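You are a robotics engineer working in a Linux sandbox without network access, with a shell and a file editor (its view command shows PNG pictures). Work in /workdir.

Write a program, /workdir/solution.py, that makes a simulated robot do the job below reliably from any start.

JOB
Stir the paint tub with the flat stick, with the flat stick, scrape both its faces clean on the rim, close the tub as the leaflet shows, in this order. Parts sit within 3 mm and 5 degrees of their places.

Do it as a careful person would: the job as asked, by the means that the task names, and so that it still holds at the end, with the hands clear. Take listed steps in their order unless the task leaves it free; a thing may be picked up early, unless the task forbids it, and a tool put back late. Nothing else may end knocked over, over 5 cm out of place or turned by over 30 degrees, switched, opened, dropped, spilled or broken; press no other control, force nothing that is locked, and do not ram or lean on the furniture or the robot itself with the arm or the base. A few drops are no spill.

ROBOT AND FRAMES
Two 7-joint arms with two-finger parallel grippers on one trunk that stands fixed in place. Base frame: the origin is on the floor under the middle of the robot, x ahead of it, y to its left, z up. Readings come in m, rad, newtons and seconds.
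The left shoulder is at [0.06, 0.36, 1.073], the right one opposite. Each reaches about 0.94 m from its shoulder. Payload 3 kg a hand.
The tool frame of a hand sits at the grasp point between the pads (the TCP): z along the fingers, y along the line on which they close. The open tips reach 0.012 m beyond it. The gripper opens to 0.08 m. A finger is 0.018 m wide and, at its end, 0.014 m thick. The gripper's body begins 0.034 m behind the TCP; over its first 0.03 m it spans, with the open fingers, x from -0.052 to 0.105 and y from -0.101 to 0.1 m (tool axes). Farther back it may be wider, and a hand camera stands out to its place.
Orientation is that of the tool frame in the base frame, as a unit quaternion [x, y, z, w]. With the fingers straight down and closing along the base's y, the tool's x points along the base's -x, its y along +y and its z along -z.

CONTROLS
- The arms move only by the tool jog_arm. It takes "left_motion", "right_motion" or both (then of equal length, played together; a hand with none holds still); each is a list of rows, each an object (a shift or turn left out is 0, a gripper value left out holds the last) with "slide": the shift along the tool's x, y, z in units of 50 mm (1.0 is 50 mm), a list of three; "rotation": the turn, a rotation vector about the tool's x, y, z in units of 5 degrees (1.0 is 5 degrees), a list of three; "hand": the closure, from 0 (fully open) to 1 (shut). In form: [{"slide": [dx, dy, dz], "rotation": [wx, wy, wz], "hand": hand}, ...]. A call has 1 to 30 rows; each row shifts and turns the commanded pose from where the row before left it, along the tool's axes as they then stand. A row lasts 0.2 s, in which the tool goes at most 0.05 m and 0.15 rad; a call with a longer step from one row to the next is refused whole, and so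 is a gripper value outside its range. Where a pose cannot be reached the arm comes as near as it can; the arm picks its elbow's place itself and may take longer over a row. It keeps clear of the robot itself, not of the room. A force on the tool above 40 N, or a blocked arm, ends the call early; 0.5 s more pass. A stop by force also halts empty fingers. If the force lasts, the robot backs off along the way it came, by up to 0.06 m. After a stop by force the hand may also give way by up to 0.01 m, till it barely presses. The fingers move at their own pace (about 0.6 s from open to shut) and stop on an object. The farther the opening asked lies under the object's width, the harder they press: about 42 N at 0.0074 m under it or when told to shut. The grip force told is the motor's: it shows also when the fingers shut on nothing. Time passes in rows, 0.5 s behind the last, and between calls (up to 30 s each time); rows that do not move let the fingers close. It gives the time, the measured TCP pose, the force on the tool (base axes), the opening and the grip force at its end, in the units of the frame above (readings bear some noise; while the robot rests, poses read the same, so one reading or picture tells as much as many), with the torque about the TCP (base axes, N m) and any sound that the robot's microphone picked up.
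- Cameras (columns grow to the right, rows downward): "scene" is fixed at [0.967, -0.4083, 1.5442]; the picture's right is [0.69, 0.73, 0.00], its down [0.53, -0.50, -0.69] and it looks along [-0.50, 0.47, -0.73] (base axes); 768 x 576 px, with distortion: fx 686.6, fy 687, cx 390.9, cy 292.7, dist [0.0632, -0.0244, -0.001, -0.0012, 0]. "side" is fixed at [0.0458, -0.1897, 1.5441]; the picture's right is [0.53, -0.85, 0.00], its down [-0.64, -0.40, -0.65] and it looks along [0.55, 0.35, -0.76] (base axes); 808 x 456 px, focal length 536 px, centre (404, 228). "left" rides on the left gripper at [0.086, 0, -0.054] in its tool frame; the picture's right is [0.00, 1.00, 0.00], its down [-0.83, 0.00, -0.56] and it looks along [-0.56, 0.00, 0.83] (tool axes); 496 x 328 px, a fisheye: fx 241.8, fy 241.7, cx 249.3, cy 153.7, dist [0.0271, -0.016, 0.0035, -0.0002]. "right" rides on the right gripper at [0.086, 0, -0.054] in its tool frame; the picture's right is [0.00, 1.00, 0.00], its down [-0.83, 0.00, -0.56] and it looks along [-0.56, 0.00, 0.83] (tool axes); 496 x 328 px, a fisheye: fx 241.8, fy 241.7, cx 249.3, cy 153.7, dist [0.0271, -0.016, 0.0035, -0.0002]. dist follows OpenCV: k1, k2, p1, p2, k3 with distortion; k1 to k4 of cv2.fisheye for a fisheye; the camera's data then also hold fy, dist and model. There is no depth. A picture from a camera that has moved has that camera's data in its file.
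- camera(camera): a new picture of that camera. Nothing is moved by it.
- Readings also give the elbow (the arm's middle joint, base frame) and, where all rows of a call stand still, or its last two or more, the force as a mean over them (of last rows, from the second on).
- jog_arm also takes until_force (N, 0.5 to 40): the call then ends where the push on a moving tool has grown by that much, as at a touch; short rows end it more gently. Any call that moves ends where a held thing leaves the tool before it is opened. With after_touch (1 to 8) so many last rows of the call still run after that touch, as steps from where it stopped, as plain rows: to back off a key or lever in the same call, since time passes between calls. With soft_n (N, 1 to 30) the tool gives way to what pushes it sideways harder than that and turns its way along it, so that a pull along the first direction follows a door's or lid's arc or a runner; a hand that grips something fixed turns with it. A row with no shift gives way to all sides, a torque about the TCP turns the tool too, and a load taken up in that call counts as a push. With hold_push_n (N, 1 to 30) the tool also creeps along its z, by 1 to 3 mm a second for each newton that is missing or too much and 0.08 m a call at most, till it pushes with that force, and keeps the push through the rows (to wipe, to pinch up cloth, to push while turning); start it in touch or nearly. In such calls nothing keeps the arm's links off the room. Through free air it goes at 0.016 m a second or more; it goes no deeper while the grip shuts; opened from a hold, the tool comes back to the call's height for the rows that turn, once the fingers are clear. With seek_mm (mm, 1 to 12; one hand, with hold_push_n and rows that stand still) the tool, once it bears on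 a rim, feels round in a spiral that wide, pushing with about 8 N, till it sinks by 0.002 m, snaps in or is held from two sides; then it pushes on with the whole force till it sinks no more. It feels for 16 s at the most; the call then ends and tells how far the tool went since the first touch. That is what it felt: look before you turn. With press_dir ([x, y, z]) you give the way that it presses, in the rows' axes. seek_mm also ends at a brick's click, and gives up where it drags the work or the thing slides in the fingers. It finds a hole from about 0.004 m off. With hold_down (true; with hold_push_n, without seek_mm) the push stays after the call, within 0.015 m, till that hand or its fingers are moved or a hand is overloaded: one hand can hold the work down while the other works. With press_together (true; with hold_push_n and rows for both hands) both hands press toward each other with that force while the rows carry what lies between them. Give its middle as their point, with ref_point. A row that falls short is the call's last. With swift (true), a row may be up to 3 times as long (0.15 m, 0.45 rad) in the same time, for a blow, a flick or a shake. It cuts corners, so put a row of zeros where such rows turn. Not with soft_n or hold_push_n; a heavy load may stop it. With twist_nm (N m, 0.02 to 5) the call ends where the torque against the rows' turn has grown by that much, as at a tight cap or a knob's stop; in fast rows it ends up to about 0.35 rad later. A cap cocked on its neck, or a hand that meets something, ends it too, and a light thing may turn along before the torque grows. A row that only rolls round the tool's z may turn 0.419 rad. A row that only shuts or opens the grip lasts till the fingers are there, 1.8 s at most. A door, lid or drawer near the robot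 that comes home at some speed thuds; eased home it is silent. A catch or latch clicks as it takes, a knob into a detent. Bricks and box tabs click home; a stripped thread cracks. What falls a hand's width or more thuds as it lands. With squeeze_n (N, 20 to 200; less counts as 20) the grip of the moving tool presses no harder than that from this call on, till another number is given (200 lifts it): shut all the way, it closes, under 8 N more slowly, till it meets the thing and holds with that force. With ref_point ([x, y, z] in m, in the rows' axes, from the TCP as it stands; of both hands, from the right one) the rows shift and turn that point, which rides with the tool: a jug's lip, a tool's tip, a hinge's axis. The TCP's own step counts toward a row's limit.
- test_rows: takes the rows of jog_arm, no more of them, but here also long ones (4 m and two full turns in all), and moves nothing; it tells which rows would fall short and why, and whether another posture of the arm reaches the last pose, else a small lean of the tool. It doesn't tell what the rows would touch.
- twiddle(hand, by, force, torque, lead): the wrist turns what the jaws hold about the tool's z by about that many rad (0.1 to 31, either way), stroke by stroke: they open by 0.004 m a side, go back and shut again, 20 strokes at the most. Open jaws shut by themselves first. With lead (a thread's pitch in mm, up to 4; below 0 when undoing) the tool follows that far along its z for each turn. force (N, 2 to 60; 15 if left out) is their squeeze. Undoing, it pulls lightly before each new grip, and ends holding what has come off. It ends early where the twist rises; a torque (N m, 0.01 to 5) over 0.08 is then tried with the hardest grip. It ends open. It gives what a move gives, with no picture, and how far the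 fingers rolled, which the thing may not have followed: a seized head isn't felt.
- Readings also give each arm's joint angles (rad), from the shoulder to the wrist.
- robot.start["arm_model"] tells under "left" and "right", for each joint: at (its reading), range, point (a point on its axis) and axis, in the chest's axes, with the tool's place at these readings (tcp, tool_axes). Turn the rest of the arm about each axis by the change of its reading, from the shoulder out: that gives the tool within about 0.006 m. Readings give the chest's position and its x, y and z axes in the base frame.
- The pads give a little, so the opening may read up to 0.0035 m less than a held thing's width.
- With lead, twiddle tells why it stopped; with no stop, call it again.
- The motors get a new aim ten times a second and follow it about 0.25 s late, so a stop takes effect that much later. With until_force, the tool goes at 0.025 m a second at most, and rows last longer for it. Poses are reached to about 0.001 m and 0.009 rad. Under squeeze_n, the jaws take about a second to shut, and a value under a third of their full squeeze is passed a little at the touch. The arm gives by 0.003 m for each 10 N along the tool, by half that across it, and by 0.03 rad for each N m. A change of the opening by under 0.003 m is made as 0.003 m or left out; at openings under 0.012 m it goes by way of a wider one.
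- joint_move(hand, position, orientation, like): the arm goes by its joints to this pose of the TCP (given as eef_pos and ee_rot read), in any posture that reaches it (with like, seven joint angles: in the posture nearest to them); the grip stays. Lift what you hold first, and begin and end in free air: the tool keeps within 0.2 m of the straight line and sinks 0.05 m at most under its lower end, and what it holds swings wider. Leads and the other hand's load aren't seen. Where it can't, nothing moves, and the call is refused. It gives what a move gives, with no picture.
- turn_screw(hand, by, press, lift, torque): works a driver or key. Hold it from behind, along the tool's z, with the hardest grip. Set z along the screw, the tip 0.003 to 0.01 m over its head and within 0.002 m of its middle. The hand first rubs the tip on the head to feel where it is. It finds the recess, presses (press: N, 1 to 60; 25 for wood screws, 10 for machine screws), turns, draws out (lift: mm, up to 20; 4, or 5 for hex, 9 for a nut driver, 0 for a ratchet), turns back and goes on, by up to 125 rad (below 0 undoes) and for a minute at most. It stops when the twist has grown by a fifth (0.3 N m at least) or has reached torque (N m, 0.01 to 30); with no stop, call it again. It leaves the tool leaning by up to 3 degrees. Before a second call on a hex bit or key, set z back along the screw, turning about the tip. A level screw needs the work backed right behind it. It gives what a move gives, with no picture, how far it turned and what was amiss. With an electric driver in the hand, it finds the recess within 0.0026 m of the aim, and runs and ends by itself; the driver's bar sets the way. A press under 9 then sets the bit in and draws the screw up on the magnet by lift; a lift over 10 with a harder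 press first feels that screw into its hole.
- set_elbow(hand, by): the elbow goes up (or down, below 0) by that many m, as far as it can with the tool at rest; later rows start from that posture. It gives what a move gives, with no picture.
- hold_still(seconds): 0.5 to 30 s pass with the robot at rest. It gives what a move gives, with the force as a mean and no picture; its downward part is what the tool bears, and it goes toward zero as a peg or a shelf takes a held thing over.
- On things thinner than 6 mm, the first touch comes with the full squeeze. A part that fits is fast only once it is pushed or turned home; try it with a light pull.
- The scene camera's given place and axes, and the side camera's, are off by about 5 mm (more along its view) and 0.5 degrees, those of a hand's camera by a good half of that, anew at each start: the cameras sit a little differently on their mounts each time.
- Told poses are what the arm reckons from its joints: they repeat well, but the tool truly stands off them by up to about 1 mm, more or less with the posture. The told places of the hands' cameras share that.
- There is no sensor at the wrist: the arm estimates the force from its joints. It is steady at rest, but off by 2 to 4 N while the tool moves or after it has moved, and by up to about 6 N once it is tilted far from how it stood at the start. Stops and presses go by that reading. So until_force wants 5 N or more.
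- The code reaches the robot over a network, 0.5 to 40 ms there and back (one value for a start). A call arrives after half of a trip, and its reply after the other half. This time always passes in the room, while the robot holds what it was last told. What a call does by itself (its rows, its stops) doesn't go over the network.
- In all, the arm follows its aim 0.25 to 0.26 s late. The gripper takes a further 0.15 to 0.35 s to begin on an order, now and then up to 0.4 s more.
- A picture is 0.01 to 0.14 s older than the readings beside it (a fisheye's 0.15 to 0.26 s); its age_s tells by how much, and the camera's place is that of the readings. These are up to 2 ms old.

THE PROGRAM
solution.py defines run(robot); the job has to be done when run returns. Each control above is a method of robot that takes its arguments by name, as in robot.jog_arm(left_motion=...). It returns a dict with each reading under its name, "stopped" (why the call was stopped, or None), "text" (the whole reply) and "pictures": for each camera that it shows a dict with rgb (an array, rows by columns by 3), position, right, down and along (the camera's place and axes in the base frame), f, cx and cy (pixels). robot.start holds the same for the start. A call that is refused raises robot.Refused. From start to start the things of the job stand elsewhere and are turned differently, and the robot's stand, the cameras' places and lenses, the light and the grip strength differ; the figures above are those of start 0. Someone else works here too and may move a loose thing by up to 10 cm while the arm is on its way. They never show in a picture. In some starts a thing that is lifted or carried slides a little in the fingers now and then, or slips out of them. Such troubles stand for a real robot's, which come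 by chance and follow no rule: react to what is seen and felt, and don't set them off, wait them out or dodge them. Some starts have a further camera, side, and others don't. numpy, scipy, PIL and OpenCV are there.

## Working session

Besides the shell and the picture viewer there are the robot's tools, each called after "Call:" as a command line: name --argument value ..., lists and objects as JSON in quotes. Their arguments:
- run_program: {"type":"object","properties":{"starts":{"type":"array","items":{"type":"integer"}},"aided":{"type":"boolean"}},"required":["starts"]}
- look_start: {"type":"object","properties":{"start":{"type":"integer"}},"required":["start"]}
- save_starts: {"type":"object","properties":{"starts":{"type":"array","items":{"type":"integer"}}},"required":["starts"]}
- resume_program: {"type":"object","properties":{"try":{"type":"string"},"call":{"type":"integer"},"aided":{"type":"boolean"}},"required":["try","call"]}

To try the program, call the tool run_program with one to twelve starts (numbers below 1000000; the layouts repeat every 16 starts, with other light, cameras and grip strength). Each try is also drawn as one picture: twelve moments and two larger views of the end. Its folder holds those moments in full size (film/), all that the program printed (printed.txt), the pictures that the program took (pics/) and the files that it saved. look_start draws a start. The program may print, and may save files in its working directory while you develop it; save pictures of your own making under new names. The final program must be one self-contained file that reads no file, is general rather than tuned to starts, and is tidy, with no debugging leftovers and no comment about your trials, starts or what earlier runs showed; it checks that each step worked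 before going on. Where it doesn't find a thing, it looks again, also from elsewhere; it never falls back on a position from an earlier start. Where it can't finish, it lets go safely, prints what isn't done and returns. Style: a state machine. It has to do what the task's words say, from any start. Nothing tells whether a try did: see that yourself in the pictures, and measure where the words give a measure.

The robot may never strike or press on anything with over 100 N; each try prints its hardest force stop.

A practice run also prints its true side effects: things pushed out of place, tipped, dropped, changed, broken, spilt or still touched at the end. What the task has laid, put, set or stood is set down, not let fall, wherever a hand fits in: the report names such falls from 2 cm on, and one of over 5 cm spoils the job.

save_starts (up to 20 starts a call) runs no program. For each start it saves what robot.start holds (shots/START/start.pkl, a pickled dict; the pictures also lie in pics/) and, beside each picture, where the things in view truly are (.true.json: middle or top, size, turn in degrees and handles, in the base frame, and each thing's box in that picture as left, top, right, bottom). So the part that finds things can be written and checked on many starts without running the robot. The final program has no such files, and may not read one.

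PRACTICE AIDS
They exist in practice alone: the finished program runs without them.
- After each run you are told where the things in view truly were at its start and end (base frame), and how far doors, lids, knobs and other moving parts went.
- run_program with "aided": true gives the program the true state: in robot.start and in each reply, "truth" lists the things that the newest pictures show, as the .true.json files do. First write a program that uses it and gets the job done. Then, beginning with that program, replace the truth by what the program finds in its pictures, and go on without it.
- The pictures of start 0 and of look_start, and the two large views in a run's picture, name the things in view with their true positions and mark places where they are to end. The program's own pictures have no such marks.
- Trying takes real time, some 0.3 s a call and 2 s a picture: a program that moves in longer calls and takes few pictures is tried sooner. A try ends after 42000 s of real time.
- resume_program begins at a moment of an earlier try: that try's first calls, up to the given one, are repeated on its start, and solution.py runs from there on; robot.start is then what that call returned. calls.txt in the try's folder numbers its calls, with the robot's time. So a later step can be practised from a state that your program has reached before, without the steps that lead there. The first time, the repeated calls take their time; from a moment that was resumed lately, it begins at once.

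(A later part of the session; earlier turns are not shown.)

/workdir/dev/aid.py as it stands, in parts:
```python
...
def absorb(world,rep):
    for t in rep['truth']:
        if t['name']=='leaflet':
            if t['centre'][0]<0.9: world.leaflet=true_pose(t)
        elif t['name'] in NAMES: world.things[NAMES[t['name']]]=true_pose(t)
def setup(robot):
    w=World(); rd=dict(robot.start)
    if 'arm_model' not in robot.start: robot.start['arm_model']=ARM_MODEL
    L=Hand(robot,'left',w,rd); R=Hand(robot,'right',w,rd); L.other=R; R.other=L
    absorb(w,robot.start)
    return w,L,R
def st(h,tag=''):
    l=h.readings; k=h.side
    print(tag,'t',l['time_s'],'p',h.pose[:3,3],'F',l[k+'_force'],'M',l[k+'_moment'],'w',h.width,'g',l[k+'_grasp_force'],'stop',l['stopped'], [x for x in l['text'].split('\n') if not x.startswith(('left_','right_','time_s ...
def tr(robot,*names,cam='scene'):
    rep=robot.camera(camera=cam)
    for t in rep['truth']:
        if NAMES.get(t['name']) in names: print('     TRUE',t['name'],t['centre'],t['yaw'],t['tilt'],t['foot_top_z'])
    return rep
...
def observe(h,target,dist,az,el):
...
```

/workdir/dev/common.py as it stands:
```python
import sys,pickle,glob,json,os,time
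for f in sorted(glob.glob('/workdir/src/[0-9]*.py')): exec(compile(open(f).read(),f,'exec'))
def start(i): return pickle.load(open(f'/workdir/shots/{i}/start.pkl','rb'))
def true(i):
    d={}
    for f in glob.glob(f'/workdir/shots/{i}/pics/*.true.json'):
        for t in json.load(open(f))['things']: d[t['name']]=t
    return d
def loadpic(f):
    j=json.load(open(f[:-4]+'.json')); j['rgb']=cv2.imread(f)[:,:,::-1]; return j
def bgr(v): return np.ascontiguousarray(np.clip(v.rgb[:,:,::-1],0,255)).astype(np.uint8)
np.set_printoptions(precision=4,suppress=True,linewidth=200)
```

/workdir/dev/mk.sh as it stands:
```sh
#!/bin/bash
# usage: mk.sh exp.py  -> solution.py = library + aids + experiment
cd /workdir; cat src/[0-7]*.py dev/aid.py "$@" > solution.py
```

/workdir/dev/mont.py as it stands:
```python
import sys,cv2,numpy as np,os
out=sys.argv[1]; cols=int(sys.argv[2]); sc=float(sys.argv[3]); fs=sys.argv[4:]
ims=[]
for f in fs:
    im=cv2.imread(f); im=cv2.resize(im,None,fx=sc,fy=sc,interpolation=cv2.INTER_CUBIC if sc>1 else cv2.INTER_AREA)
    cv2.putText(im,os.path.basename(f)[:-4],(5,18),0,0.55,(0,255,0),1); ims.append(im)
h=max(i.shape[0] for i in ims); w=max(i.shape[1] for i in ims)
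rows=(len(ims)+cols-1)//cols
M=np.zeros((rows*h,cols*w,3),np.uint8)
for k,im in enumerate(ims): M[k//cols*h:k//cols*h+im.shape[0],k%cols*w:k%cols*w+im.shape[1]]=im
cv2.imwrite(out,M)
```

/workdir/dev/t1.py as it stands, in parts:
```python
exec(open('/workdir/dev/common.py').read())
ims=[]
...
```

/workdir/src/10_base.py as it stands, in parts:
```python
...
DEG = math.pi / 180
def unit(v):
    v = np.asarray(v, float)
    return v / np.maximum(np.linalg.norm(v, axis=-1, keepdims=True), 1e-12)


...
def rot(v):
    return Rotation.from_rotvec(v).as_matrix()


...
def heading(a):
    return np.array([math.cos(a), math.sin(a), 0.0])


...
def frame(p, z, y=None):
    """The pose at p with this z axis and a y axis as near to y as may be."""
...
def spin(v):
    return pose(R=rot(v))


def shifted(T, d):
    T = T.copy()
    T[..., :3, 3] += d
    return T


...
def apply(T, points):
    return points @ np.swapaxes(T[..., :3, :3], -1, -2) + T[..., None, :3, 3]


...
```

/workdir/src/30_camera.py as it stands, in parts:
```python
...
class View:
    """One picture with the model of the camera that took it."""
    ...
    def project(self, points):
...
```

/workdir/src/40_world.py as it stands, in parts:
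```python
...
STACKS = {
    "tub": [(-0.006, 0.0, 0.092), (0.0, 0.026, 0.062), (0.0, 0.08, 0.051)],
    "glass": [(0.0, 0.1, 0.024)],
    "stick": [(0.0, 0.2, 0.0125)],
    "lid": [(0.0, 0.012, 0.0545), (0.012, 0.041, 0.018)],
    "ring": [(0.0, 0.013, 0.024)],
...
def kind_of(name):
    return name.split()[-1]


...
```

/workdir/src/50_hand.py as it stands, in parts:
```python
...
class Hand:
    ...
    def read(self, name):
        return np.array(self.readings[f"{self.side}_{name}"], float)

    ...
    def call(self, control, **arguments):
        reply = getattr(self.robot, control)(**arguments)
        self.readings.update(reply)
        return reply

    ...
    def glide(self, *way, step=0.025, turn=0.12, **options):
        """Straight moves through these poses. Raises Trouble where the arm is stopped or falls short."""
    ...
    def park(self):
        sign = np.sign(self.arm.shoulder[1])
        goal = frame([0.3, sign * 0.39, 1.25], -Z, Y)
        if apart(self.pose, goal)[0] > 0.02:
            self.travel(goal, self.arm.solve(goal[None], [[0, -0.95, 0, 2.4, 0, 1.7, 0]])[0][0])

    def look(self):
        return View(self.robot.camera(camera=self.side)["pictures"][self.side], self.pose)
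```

Call:
run_program --starts '[9]' --aided true

```text
start 9: the program ran to its end; ended at 63 s after 52 calls; force stops 0; side effects: tub stick is still touched; picture: runs/006_start9/film.png
truly, at the start (base frame, m): flat stick middle [0.671, 0.126, 0.849], turned -105.0 degrees; paint tub middle [0.51, 0.018, 0.786], turned 0.0 degrees; purple ring middle [0.57, 0.148, 0.746], turned -111.0 degrees; sieve middle [0.466, 0.178, 0.755], turned 77.0 degrees; tub lid middle [0.48, -0.134, 0.76], turned 92.0 degrees; spout middle [0.707, -0.015, 0.76], turned -72.0 degrees; spout cap middle [0.65, -0.033, 0.748], turned 78.0 degrees; leaflet middle [0.57, 0.342, 0.873], turned -9.0 degrees; drip glass middle [0.667, 0.109, 0.79], turned -15.0 degrees; yellow ring middle [0.325, 0.133, 0.746], turned 0.0 degrees
truly, at the end (base frame, m): flat stick middle [0.511, 0.018, 0.911], turned -4.0 degrees; paint tub middle [0.51, 0.018, 0.786], turned 0.0 degrees; purple ring middle [0.57, 0.148, 0.746], turned -111.0 degrees; sieve middle [0.466, 0.178, 0.755], turned 77.0 degrees; tub lid middle [0.48, -0.134, 0.76], turned 92.0 degrees; spout middle [0.707, -0.015, 0.76], turned -72.0 degrees; spout cap middle [0.65, -0.033, 0.748], turned 78.0 degrees; drip glass middle [0.667, 0.109, 0.79], turned -15.0 degrees; yellow ring middle [0.325, 0.133, 0.746], turned 0.0 degrees; green ring middle [0.285, 0.053, 0.746], turned 0.0 degrees; leaflet middle [0.57, 0.342, 0.873], turned -9.0 degrees
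8 -0.1425]] [0.0706]
hover t 6.6 p [0.68   0.1588 0.9869] F [0.7, -0.9, -1.1] M [-0.01, 0.0, 0.04] w 0.0399 g 0.0 stop None []
[ 0.171  0.398  0.098  1.756  0.246  1.007 -0.131] [ 0.1921  0.3947  0.0731  1.7597  0.2572  1.0038 -0.1425]
err (0.00041656973924266013, 0.009918140957345892)
err (0.0008601637930312299, 0.007024610486713482)
grip t 11.2 p [0.6755 0.1448 0.9283] F [0.5, -1.1, -1.0] M [0.08, 0.09, -0.03] w 0.0017 g 29.2 stop None []
out t 12.8 p [0.6826 0.1712 1.0359] F [-0.3, 0.4, -0.5] M [-0.08, -0.24, -0.07] w 0.002 g 29.0 stop None []
     TRUE flat stick [0.679, 0.152, 0.957] -103.0 76 [0.859, 1.054]
     TRUE drip glass [0.667, 0.109, 0.79] -15.0 0 [0.74, 0.84]
over t 15.5 p [0.5098 0.0182 1.0412] F [1.4, -0.1, 0.8] M [0.09, 0.19, 0.14] w 0.002 g 28.6 stop None []
     TRUE flat stick [0.511, 0.018, 0.96] 6.0 90 [0.86, 1.06]
in t 21.5 p [0.5105 0.0177 0.9377] F [-0.1, -1.2, -0.3] M [0.12, 0.04, 0.04] w 0.002 g 28.7 stop None []
     TRUE flat stick [0.512, 0.018, 0.856] -12.0 90 [0.756, 0.956]
     TRUE paint tub [0.51, 0.018, 0.786] 0.0 0 [0.746, 0.826]
stir t 28.0 p [0.5358 0.0182 0.9378] F [0.9, -1.3, 0.5] M [0.07, -0.14, -0.06] w 0.002 g 29.2 stop None []
     TRUE flat stick [0.537, 0.019, 0.856] 52.0 90 [0.756, 0.956]
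     TRUE paint tub [0.51, 0.018, 0.786] 0.0 0 [0.746, 0.826]
stir t 34.6 p [0.5362 0.0182 0.9378] F [-0.5, -0.4, -0.7] M [-0.06, -0.16, -0.07] w 0.002 g 28.7 stop None []
     TRUE flat stick [0.537, 0.018, 0.856] 4.0 90 [0.756, 0.956]
     TRUE paint tub [0.51, 0.018, 0.786] 0.0 0 [0.746, 0.826]
stir t 41.1 p [0.5362 0.0182 0.938 ] F [-0.3, -1.5, 0.1] M [0.12, -0.35, -0.07] w 0.002 g 29.5 stop None []
     TRUE flat stick [0.538, 0.018, 0.857] 36.0 90 [0.757, 0.957]
     TRUE paint tub [0.51, 0.018, 0.786] 0.0 0 [0.746, 0.826]
stir t 47.6 p [0.5357 0.0186 0.9378] F [0.5, -1.6, -0.3] M [-0.02, -0.28, -0.02] w 0.002 g 28.8 stop None []
     TRUE flat stick [0.537, 0.019, 0.857] 21.0 90 [0.757, 0.957]
     TRUE paint tub [0.51, 0.018, 0.786] 0.0 0 [0.746, 0.826]
stir t 54.1 p [0.536  0.0172 0.9379] F [0.1, -1.1, -0.2] M [0.02, -0.28, 0.04] w 0.002 g 29.2 stop None []
     TRUE flat stick [0.537, 0.017, 0.857] 24.0 90 [0.757, 0.957]
     TRUE paint tub [0.51, 0.018, 0.786] 0.0 0 [0.746, 0.826]
stir t 60.6 p [0.5358 0.018  0.9384] F [-0.7, -1.6, 0.4] M [0.12, -0.34, 0.04] w 0.002 g 28.7 stop None []
     TRUE flat stick [0.537, 0.018, 0.857] -6.0 90 [0.757, 0.957]
     TRUE paint tub [0.51, 0.018, 0.786] 0.0 0 [0.746, 0.826]
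```

```bash
cd /workdir; d=runs/006_start9; python3 dev/mont.py my/m.png 3 1.0 $(ls $d/pics/*_left.png | sed -n '2p;3p;4p;6p;7p;8p') $(ls $d/pics/*_right.png | sed -n '3p;4p;5p;6p;7p;10p')
```

```text
(no output)
```

View /workdir/my/m.png

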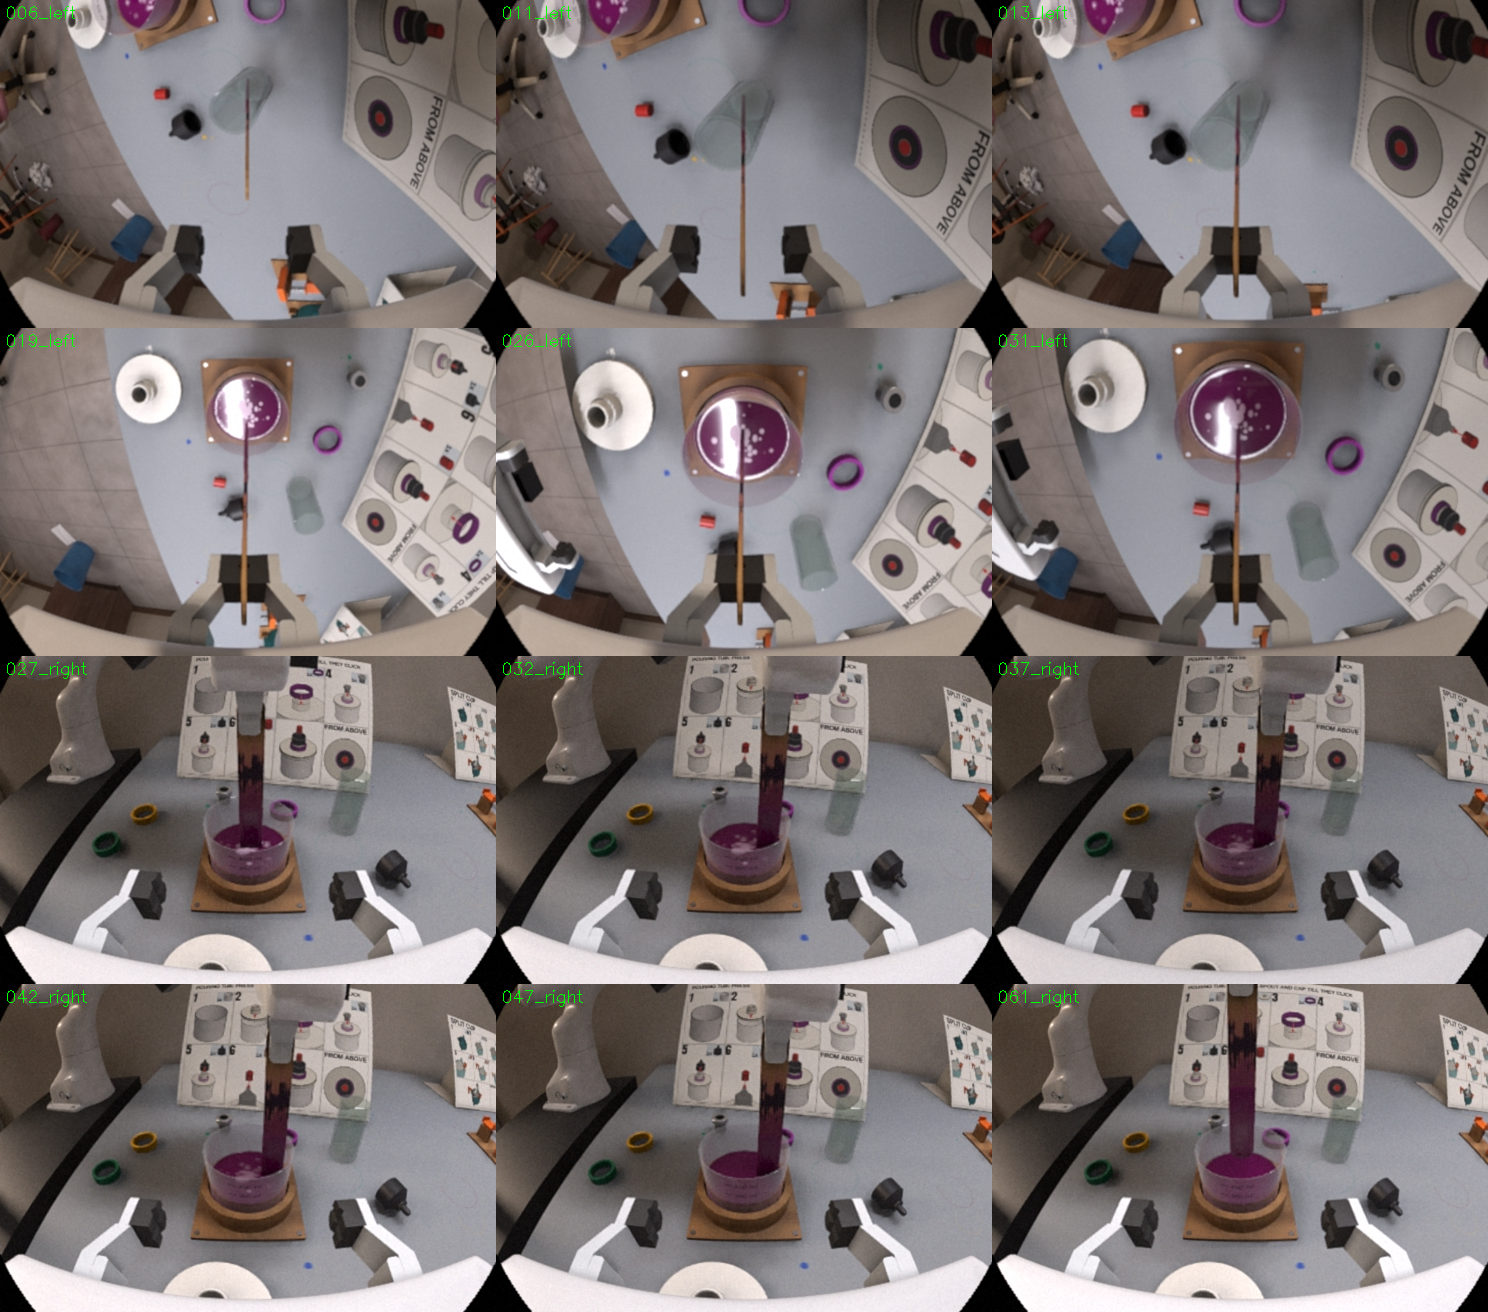

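```bash
cd /workdir; d=runs/006_start9; tail -5 $d/calls.txt; python3 - <<'EOF'
import cv2,numpy as np,glob
d='/workdir/runs/006_start9/pics/'
fs=sorted(glob.glob(d+'*_right.png')); print([f[-13:] for f in fs])
a=[cv2.resize(cv2.imread(f)[0:260,195:305],None,fx=3,fy=3,interpolation=cv2.INTER_CUBIC) for f in (fs[1],fs[2],fs[-2],fs[-1])]
top=np.clip(np.hstack(a)*1.8,0,255).astype(np.uint8)
fs=sorted(glob.glob(d+'*_left.png'))
b=[cv2.resize(cv2.imread(f)[20:160,175:315],(188,188),interpolation=cv2.INTER_CUBIC) for f in fs[6:13]]
bot=np.hstack(b); bot=cv2.copyMakeBorder(bot,0,0,0,top.shape[1]-bot.shape[1],0)
cv2.imwrite('/workdir/my/m.png',np.vstack([top,bot]))
EOF
```

```text
48 60.7 s camera
49 60.7 s camera
50 62.5 s jog_arm
51 62.5 s camera
52 62.6 s camera
['000_right.png', '023_right.png', '027_right.png', '032_right.png', '037_right.png', '042_right.png', '047_right.png', '052_right.png', '057_right.png', '061_right.png']
```

View /workdir/my/m.png

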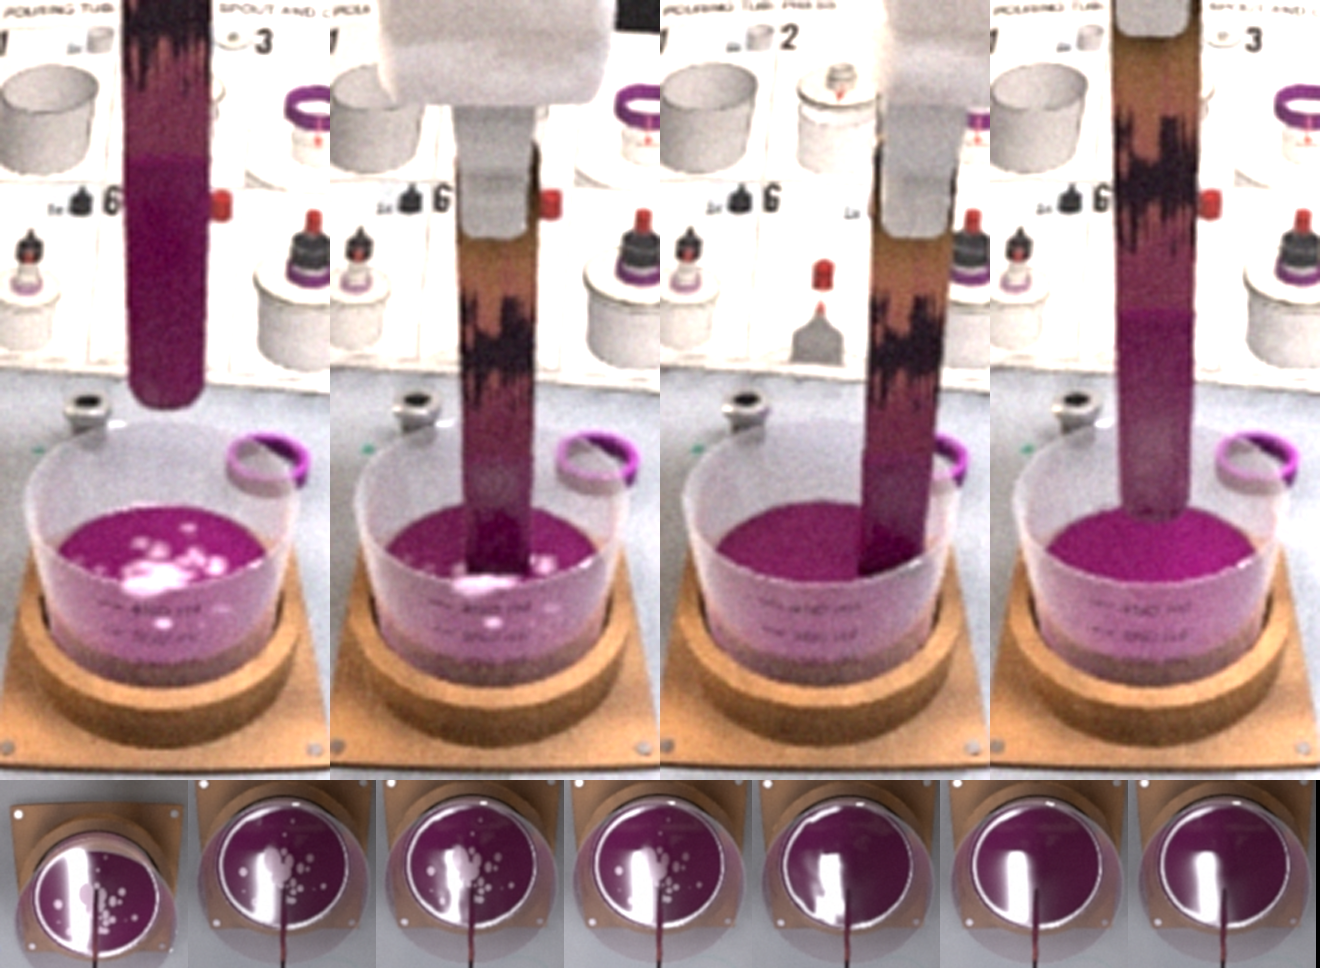

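```bash
cd /workdir; python3 - <<'EOF' >> dev/aid.py
import pickle
s=pickle.load(open('/workdir/shots/9/start.pkl','rb'))
print('ARM_MODEL=',s['arm_model'])
EOF
cat > dev/x4.py <<'EOF'
def run(robot):
    print(list(robot.start))
    robot.start.update(robot.hold_still(seconds=0.5))
    w,L,R=setup(robot); absorb(w,robot.camera(camera='scene'))
    c=np.array([0.51,0.018,0]); L.opening=0
    def at(y,s,lean):
        # the face lies y from the middle at rim height, s above the tip
        u=rot(X*lean*DEG)@Z
        return frame(np.array([c[0],c[1]+y,0.826])+u*(0.182-s),-u,Y)
    R.look()
    L.glide(at(-0.035,0.072,12),step=0.015)
    for y in (-0.042,-0.044,-0.045,-0.046,-0.047,-0.048):
        L.glide(at(y,0.072,12),step=0.015); L.call('hold_still',seconds=1); st(L,'y %.3f'%y); tr(robot,'stick','tub')
    for s in (0.055,0.04,0.02,0.005):
        L.glide(at(-0.048,s,12),step=0.006); st(L,'s %.3f'%s); R.look(); tr(robot,'stick','tub')
    L.glide(at(-0.048,-0.01,12),step=0.006); L.glide(at(-0.02,-0.01,0)); R.look()
EOF
dev/mk.sh dev/x4.py
```

```text
(no output)
```

Call:
resume_program --try "006_start9" --call 50 --aided true

```text
start 9: the program ran to its end; ended at 87 s after 37 calls; force stops 0; side effects: tub stick is still touched; picture: runs/007_start9/film.png
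truly, at the start (base frame, m): flat stick middle [0.671, 0.126, 0.849], turned -105.0 degrees; paint tub middle [0.51, 0.018, 0.786], turned 0.0 degrees; purple ring middle [0.57, 0.148, 0.746], turned -111.0 degrees; sieve middle [0.466, 0.178, 0.755], turned 77.0 degrees; tub lid middle [0.48, -0.134, 0.76], turned 92.0 degrees; spout middle [0.707, -0.015, 0.76], turned -72.0 degrees; spout cap middle [0.65, -0.033, 0.748], turned 78.0 degrees; leaflet middle [0.57, 0.342, 0.873], turned -9.0 degrees; drip glass middle [0.667, 0.109, 0.79], turned -15.0 degrees; yellow ring middle [0.325, 0.133, 0.746], turned 0.0 degrees
truly, at the end (base frame, m): flat stick middle [0.51, -0.001, 0.936], turned 158.0 degrees; paint tub middle [0.51, 0.017, 0.786], turned 0.0 degrees; purple ring middle [0.57, 0.148, 0.746], turned -111.0 degrees; sieve middle [0.466, 0.178, 0.755], turned 77.0 degrees; tub lid middle [0.48, -0.134, 0.76], turned 92.0 degrees; spout middle [0.707, -0.015, 0.76], turned -72.0 degrees; spout cap middle [0.65, -0.033, 0.748], turned 78.0 degrees; drip glass middle [0.667, 0.109, 0.79], turned -15.0 degrees; green ring middle [0.285, 0.053, 0.746], turned 0.0 degrees; yellow ring middle [0.325, 0.133, 0.746], turned 0.0 degrees; leaflet middle [0.57, 0.342, 0.873], turned -9.0 degrees
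he tool's z of", 'chest position', 'chest axes', 'truth', 'pictures', 'arm_model']
y -0.042 t 67.7 p [ 0.5101 -0.047   0.9336] F [0.7, 0.2, -0.1] M [-0.1, 0.07, -0.05] w 0.002 g 28.8 stop None []
     TRUE flat stick [0.511, -0.03, 0.854] 89.0 102 [0.756, 0.952]
     TRUE paint tub [0.51, 0.018, 0.786] 0.0 0 [0.746, 0.826]
y -0.044 t 70.0 p [ 0.5094 -0.0483  0.9336] F [0.6, -1.2, 0.0] M [0.06, 0.1, -0.05] w 0.002 g 29.5 stop None []
     TRUE flat stick [0.51, -0.031, 0.854] 90.0 102 [0.756, 0.952]
     TRUE paint tub [0.51, 0.018, 0.786] 0.0 0 [0.746, 0.826]
y -0.045 t 72.3 p [ 0.5101 -0.05    0.9337] F [0.4, -0.6, 0.4] M [0.1, 0.11, -0.04] w 0.002 g 28.8 stop None []
     TRUE flat stick [0.511, -0.032, 0.854] 89.0 103 [0.757, 0.952]
     TRUE paint tub [0.51, 0.018, 0.786] 0.0 0 [0.746, 0.826]
y -0.046 t 74.7 p [ 0.5103 -0.0509  0.9339] F [0.8, 0.6, -0.9] M [0.14, 0.2, -0.03] w 0.002 g 29.4 stop None []
     TRUE flat stick [0.512, -0.033, 0.854] 88.0 103 [0.757, 0.952]
     TRUE paint tub [0.51, 0.017, 0.786] 0.0 0 [0.746, 0.826]
y -0.047 t 77.0 p [ 0.5098 -0.0515  0.9339] F [2.0, 0.5, 0.4] M [0.2, 0.2, 0.01] w 0.002 g 28.9 stop None []
     TRUE flat stick [0.511, -0.033, 0.855] 87.0 103 [0.757, 0.952]
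     TRUE paint tub [0.51, 0.017, 0.786] 0.0 0 [0.746, 0.826]
y -0.048 t 79.3 p [ 0.5103 -0.0522  0.9327] F [0.1, 0.8, 0.0] M [0.24, 0.08, 0.03] w 0.002 g 29.3 stop None []
     TRUE flat stick [0.511, -0.033, 0.853] 91.0 103 [0.756, 0.951]
     TRUE paint tub [0.51, 0.017, 0.786] 0.0 0 [0.746, 0.826]
s 0.055 t 80.7 p [ 0.5093 -0.0573  0.9511] F [0.0, 0.9, -0.6] M [0.33, 0.07, -0.07] w 0.002 g 29.2 stop None []
     TRUE flat stick [0.51, -0.038, 0.872] 90.0 104 [0.774, 0.969]
     TRUE paint tub [0.51, 0.017, 0.786] 0.0 0 [0.746, 0.827]
s 0.040 t 82.0 p [ 0.5104 -0.0593  0.9647] F [0.0, -1.0, -0.3] M [0.46, 0.14, -0.12] w 0.002 g 28.7 stop None []
     TRUE flat stick [0.511, -0.041, 0.885] 90.0 103 [0.788, 0.983]
     TRUE paint tub [0.51, 0.017, 0.786] 0.0 0 [0.746, 0.826]
s 0.020 t 83.4 p [ 0.5095 -0.0635  0.9847] F [-0.2, 0.2, -1.5] M [0.42, -0.01, -0.06] w 0.002 g 29.4 stop None []
     TRUE flat stick [0.51, -0.045, 0.905] 90.0 103 [0.808, 1.003]
     TRUE paint tub [0.51, 0.017, 0.786] 0.0 0 [0.746, 0.826]
s 0.005 t 84.7 p [ 0.5103 -0.067   0.9988] F [1.5, -0.7, -0.2] M [0.26, 0.13, -0.15] w 0.002 g 29.3 stop None []
     TRUE flat stick [0.511, -0.049, 0.919] 91.0 103 [0.821, 1.017]
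     TRUE paint tub [0.51, 0.017, 0.786] 0.0 0 [0.746, 0.826]
```

```bash
cd /workdir; python3 - <<'EOF'
import cv2,numpy as np,glob
d='/workdir/runs/007_start9/pics/'
fs=sorted(glob.glob(d+'*_right.png')); print([f[-13:] for f in fs])
a=[cv2.resize(cv2.imread(f)[0:260,210:285],None,fx=3,fy=3,interpolation=cv2.INTER_CUBIC) for f in fs[-6:]]
top=np.clip(np.hstack(a)*1.8,0,255).astype(np.uint8)
cv2.imwrite('/workdir/my/m.png',top)
EOF
```

```text
['063_right.png', '084_right.png', '087_right.png', '090_right.png', '093_right.png', '097_right.png']
```

View /workdir/my/m.png

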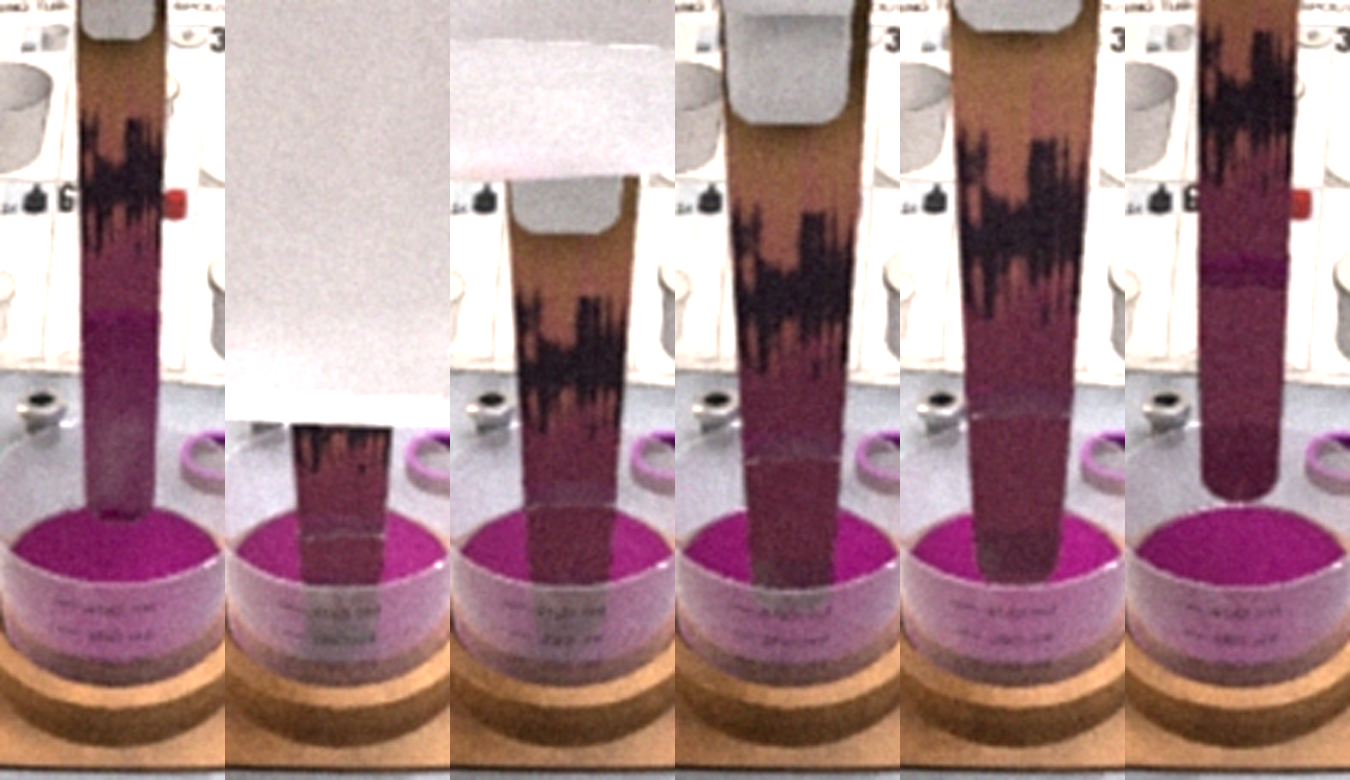

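```bash
cd /workdir; tail -2 runs/007_start9/calls.txt; cat > dev/x5.py <<'EOF'
def run(robot):
    robot.start.update(robot.hold_still(seconds=0.5))
    w,L,R=setup(robot); absorb(w,robot.camera(camera='scene'))
    c=np.array([0.51,0.018,0]); L.opening=0
    def at(y,s,lean,yaw=0):
        u=rot(X*lean*DEG)@Z
        return frame(np.array([c[0],c[1]+y,0.826])+u*(0.182-s),-u,Y)@spin(Z*yaw*DEG)
    def show():
        L.glide(at(-0.02,-0.01,0)); R.look(); L.glide(at(-0.02,-0.01,0,90),at(-0.02,-0.01,0,179),turn=0.14); R.look(); L.glide(at(-0.02,-0.01,0,90),at(-0.02,-0.01,0),turn=0.14)
    show()
    L.glide(at(0.0,0.02,0),at(0.038,0.04,-35),at(0.04,0.088,-35),step=0.015)
    for y in (0.044,0.046,0.048):
        L.glide(at(y,0.088,-35),step=0.015); L.call('hold_still',seconds=1); st(L,'y %.3f'%y); tr(robot,'stick','tub')
    for s in (0.06,0.03,0.005):
        L.glide(at(0.048,s,-35),step=0.006); st(L,'s %.3f'%s); tr(robot,'stick','tub')
    L.glide(at(0.048,-0.004,-35),step=0.006); show()
    L.glide(at(0,0.07,0),step=0.015); L.call('hold_still',seconds=2)
    r=0.026
    L.glide(*[shifted(at(0,0.07,0),r*heading(a)) for a in np.linspace(0,4*math.pi,29)],at(0,0.07,0),step=0.03)
    show()
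EOF
dev/mk.sh dev/x5.py
```

```text
86 87.2 s jog_arm
87 87.2 s camera
```

Call:
resume_program --try "007_start9" --call 86 --aided true

```text
start 9: the program ran to its end; ended at 152 s after 37 calls; force stops 0; side effects: tub stick is still touched; picture: runs/008_start9/film.png
truly, at the start (base frame, m): flat stick middle [0.671, 0.126, 0.849], turned -105.0 degrees; paint tub middle [0.51, 0.018, 0.786], turned 0.0 degrees; purple ring middle [0.57, 0.148, 0.746], turned -111.0 degrees; sieve middle [0.466, 0.178, 0.755], turned 77.0 degrees; tub lid middle [0.48, -0.134, 0.76], turned 92.0 degrees; spout middle [0.707, -0.015, 0.76], turned -72.0 degrees; spout cap middle [0.65, -0.033, 0.748], turned 78.0 degrees; leaflet middle [0.57, 0.342, 0.873], turned -9.0 degrees; drip glass middle [0.667, 0.109, 0.79], turned -15.0 degrees; yellow ring middle [0.325, 0.133, 0.746], turned 0.0 degrees
truly, at the end (base frame, m): flat stick middle [0.51, -0.002, 0.936], turned 174.0 degrees; paint tub middle [0.51, 0.019, 0.786], turned 0.0 degrees; purple ring middle [0.57, 0.148, 0.746], turned -111.0 degrees; sieve middle [0.466, 0.178, 0.755], turned 77.0 degrees; tub lid middle [0.48, -0.134, 0.76], turned 92.0 degrees; spout middle [0.707, -0.015, 0.76], turned -72.0 degrees; spout cap middle [0.65, -0.033, 0.748], turned 78.0 degrees; drip glass middle [0.667, 0.109, 0.79], turned -15.0 degrees; green ring middle [0.285, 0.053, 0.746], turned 0.0 degrees; yellow ring middle [0.325, 0.133, 0.746], turned 0.0 degrees; leaflet middle [0.57, 0.342, 0.873], turned -9.0 degrees
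y 0.044 t 105.9 p [0.5109 0.1159 0.9031] F [-1.3, -0.7, 0.0] M [-0.36, -0.19, 0.15] w 0.002 g 29.3 stop None []
     TRUE flat stick [0.511, 0.068, 0.837] -90.0 54 [0.755, 0.919]
     TRUE paint tub [0.51, 0.018, 0.786] 0.0 0 [0.746, 0.826]
y 0.046 t 108.3 p [0.5096 0.1176 0.9033] F [0.5, -0.3, 1.1] M [-0.27, -0.21, 0.11] w 0.002 g 28.7 stop None []
     TRUE flat stick [0.51, 0.07, 0.837] -90.0 54 [0.755, 0.919]
     TRUE paint tub [0.511, 0.019, 0.786] 1.0 0 [0.746, 0.826]
y 0.048 t 110.6 p [0.51   0.1195 0.9029] F [0.1, -1.7, 1.0] M [-0.34, -0.15, 0.13] w 0.002 g 28.7 stop None []
     TRUE flat stick [0.51, 0.071, 0.837] -91.0 53 [0.756, 0.918]
     TRUE paint tub [0.51, 0.019, 0.786] 0.0 0 [0.746, 0.826]
s 0.060 t 112.2 p [0.5097 0.1363 0.9263] F [0.3, -1.8, -0.4] M [-0.27, -0.11, -0.02] w 0.002 g 29.3 stop None []
     TRUE flat stick [0.51, 0.088, 0.861] -90.0 54 [0.779, 0.942]
     TRUE paint tub [0.51, 0.019, 0.786] 0.0 0 [0.746, 0.827]
s 0.030 t 113.8 p [0.51   0.1531 0.95  ] F [0.2, -1.1, -0.6] M [-0.34, -0.09, -0.15] w 0.002 g 29.2 stop None []
     TRUE flat stick [0.51, 0.105, 0.884] -91.0 54 [0.803, 0.966]
     TRUE paint tub [0.51, 0.019, 0.786] 0.0 0 [0.746, 0.826]
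s 0.005 t 115.4 p [0.5103 0.1675 0.9714] F [-0.4, 0.2, -1.7] M [-0.29, -0.07, -0.05] w 0.002 g 28.9 stop None []
     TRUE flat stick [0.511, 0.12, 0.905] -90.0 54 [0.823, 0.987]
     TRUE paint tub [0.51, 0.019, 0.786] 0.0 0 [0.746, 0.826]
```

```bash
cd /workdir; python3 - <<'EOF'
import cv2,numpy as np,glob
d='/workdir/runs/008_start9/pics/'
fs=sorted(glob.glob(d+'*_right.png')); print([f[-13:] for f in fs])
a=[cv2.resize(cv2.imread(f)[0:200,210:285],None,fx=3,fy=3,interpolation=cv2.INTER_CUBIC) for f in fs[-6:]]
top=np.clip(np.hstack(a)*1.8,0,255).astype(np.uint8)
cv2.imwrite('/workdir/my/m.png',top)
EOF
```

```text
['106_right.png', '109_right.png', '131_right.png', '134_right.png', '142_right.png', '144_right.png']
```

View /workdir/my/m.png

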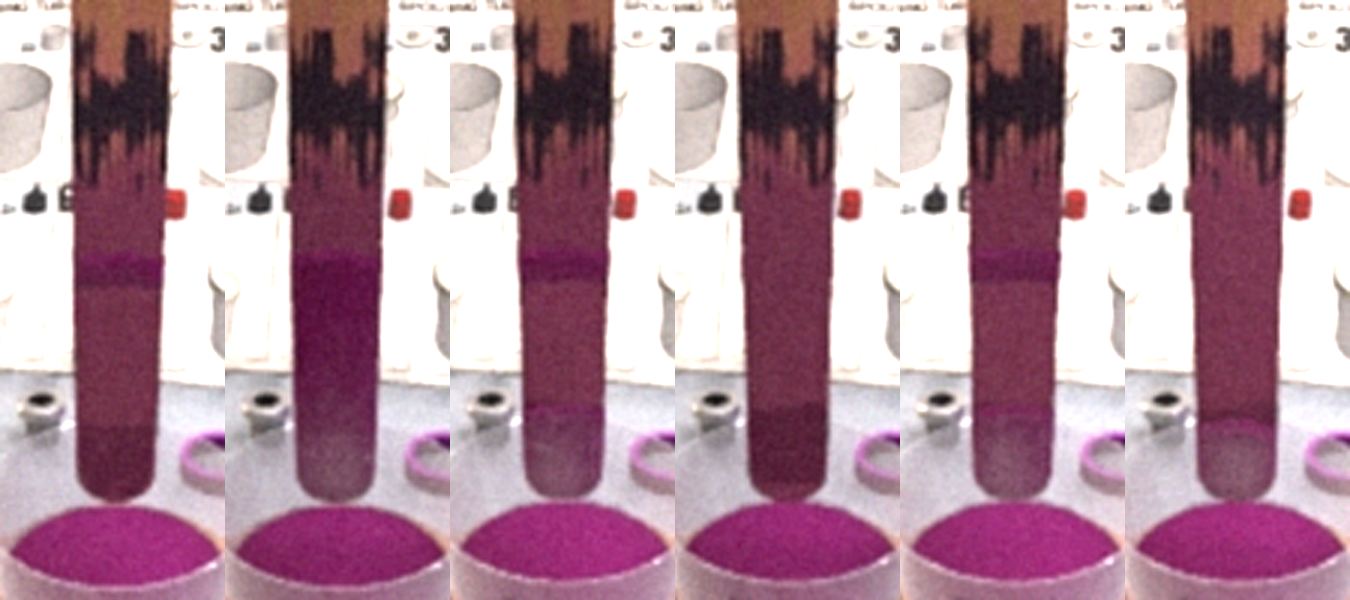

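```bash
cd /workdir; cat > dev/x6.py <<'EOF'
import pickle
def run(robot):
    w,L,R=setup(robot)
    L.park()
    log=[]
    for name,views in (('lid',[(0.15,-90,12),(0.13,-45,25),(0.11,-90,60),(0.11,0,85)]),('sieve',[(0.11,-90,15),(0.11,-140,18),(0.1,-90,50),(0.09,180,85)]),
                       ('spout',[(0.11,-90,18),(0.1,-90,50),(0.1,-90,85),(0.11,-150,30),(0.11,-40,25),(0.11,-20,30)]),('cap',[(0.09,-120,35),(0.09,-120,60),(0.09,-150,80),(0.09,180,60)]),
                       ('green ring',[(0.1,-90,40),(0.1,-90,85)]),('tub',[(0.17,-90,12),(0.17,-90,45),(0.17,-90,80)]),('glass',[(0.2,-40,35),(0.2,-90,40)])):
        T=w.things[name]; c=T[:3,3]+T[:3,2]*STACKS[kind_of(name)][-1][1]/2
        for dist,az,el in views:
            try: v=observe(R,c,dist,az,el)
            except Trouble as e: print(e); v=None
            if v is not None: log.append((name,v.__dict__)); print(name,dist,az,el)
    pickle.dump((log,w.things),open('views.pkl','wb'))
EOF
dev/mk.sh dev/x6.py
```

```text
(no output)
```

Call:
run_program --starts '[1]' --aided true

```text
start 1: the program crashed; ended at 50 s after 41 calls; force stops 0; side effects: none; picture: runs/009_start1/film.png
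truly, at the start (base frame, m): flat stick middle [0.61, 0.157, 0.849], turned -89.0 degrees; paint tub middle [0.51, 0.018, 0.786], turned 0.0 degrees; purple ring middle [0.426, 0.146, 0.746], turned 44.0 degrees; sieve middle [0.66, -0.087, 0.755], turned -91.0 degrees; tub lid middle [0.349, -0.099, 0.76], turned -83.0 degrees; spout middle [0.807, -0.066, 0.76], turned 177.0 degrees; spout cap middle [0.773, 0.062, 0.748], turned 60.0 degrees; leaflet middle [0.451, 0.318, 0.873], turned 5.0 degrees; drip glass middle [0.61, 0.14, 0.79], turned 1.0 degrees; yellow ring middle [0.325, 0.133, 0.746], turned 0.0 degrees
truly, at the end (base frame, m): flat stick middle [0.61, 0.157, 0.849], turned -89.0 degrees; paint tub middle [0.51, 0.018, 0.786], turned 0.0 degrees; purple ring middle [0.426, 0.146, 0.746], turned 44.0 degrees; sieve middle [0.66, -0.087, 0.755], turned -91.0 degrees; tub lid middle [0.281, -0.039, 0.76], turned -85.0 degrees; spout middle [0.807, -0.066, 0.76], turned 177.0 degrees; spout cap middle [0.773, 0.062, 0.748], turned 60.0 degrees; drip glass middle [0.61, 0.14, 0.79], turned 1.0 degrees; cup handle middle [1.1, 0.081, 0.782], turned 0.0 degrees; leaflet middle [0.451, 0.318, 0.873], turned 5.0 degrees; clamp bar middle [1.2, 0.134, 0.746], turned 0.0 degrees
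lid 0.15 -90 12
lid 0.13 -45 25
lid 0.11 -90 60
lid 0.11 0 85
sieve 0.11 -90 15
sieve 0.11 -140 18
sieve 0.1 -90 50
no view [ 0.66  -0.087  0.755] 0.09 180 85
spout 0.11 -90 18
no view [ 0.807 -0.066  0.76 ] 0.1 -90 50
no view [ 0.807 -0.066  0.76 ] 0.1 -90 85
spout 0.11 -150 30
no view [ 0.807 -0.066  0.76 ] 0.11 -40 25
no view [ 0.807 -0.066  0.76 ] 0.11 -20 30
cap 0.09 -120 35
no view [0.773 0.062 0.748] 0.09 -120 60
no view [0.773 0.062 0.748] 0.09 -150 80
no view [0.773 0.062 0.748] 0.09 180 60
Traceback (most recent call last):
  File "solution.py", line 571, in run
    T=w.things[name]; c=T[:3,3]+T[:3,2]*STACKS[kind_of(name)][-1][1]/2
      ~~~~~~~~^^^^^^
KeyError: 'green ring'
```

```bash
cd /workdir; d=runs/009_start1; python3 dev/mont.py my/m.png 3 1.0 $(ls $d/pics/*_right.png | tail -n +2)
```

```text
(no output)
```

View /workdir/my/m.png

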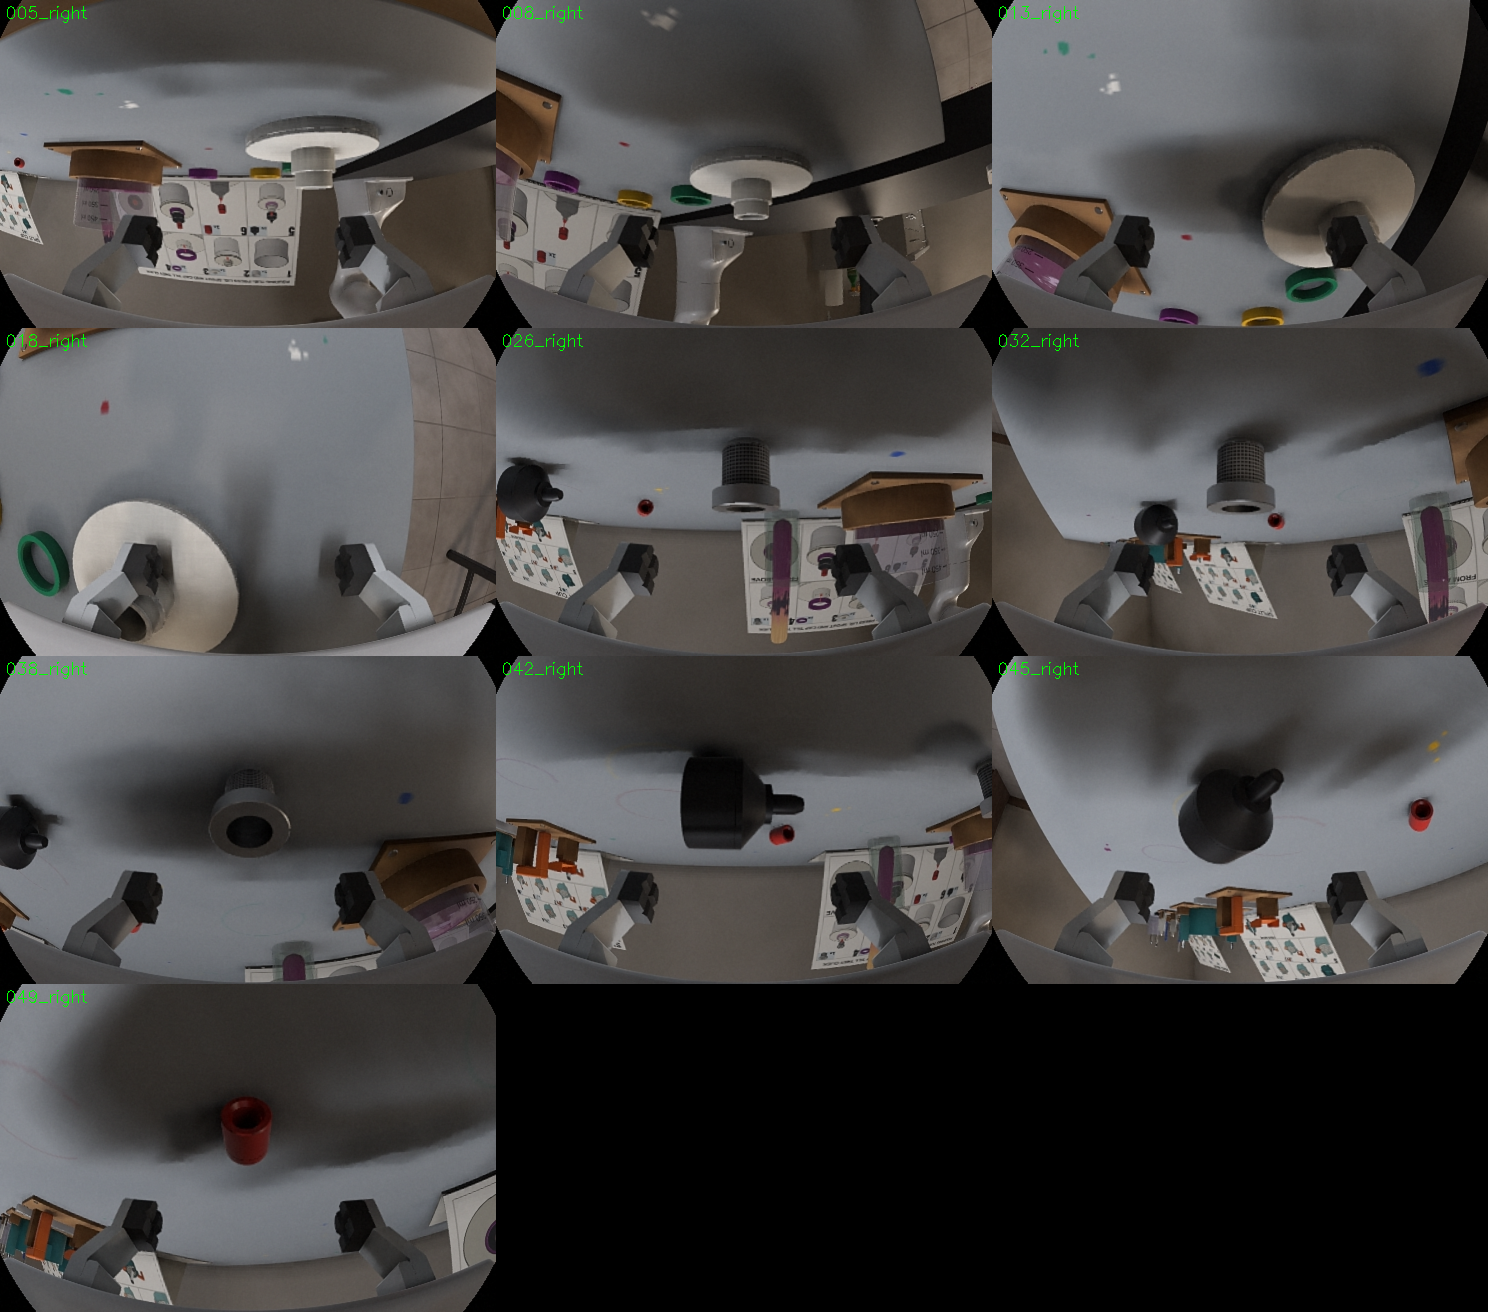

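```bash
cd /workdir; cat > dev/t2.py <<'EOF'
exec(open('/workdir/dev/common.py').read())
def rect(f,origin,axis,half,h0,h1,px=10,gain=2.0):
    v=View(loadpic(f)); T=frame(origin,axis,unit(v.eye-np.array(origin)))
    xs,zs=np.meshgrid(np.arange(-half,half,1/px),np.arange(h1,h0,-1/px))
    P=apply(T,np.stack([xs,0*xs,zs],-1).reshape(-1,3)/1000).reshape(*xs.shape,3)
    u=v.project(P).astype(np.float32)
    im=cv2.remap(bgr(v),u[...,0],u[...,1],cv2.INTER_CUBIC)
    im=np.clip((im/255.0*gain),0,1)**0.7*255; im=im.astype(np.uint8)
    for x in range(-half,half+1,5): cv2.line(im,(int((x+half)*px),0),(int((x+half)*px),im.shape[0]),(0,200,0) if x%10==0 else (0,90,0))
    for z in range(h0,h1+1,5): cv2.line(im,(0,int((h1-z)*px)),(im.shape[1],int((h1-z)*px)),(0,200,0) if z%10==0 else (0,90,0)); cv2.putText(im,str(z),(0,int((h1-z)*px)),0,0.4,(0,255,255))
    return im
d='/workdir/runs/009_start1/pics/'
u=heading(177*DEG)
a=rect(d+'042_right.png',np.array([0.807,-0.066,0.7605])-u*0.0255,u,25,-5,55,gain=3)
b=rect(d+'026_right.png',[0.66,-0.087,0.74],Z,20,-15,45)
u=heading(60*DEG)
c=rect(d+'049_right.png',np.array([0.773,0.062,0.7485])-u*0.0105,u,15,-20,40)
e=rect(d+'005_right.png',[0.281,-0.039,0.74],Z,60,-15,50,gain=1.2)
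cv2.imwrite('/workdir/my/m.png',np.vstack([np.hstack([a,b,c]),e]))
EOF
python3 dev/t2.py
```

```text
(no output)
```

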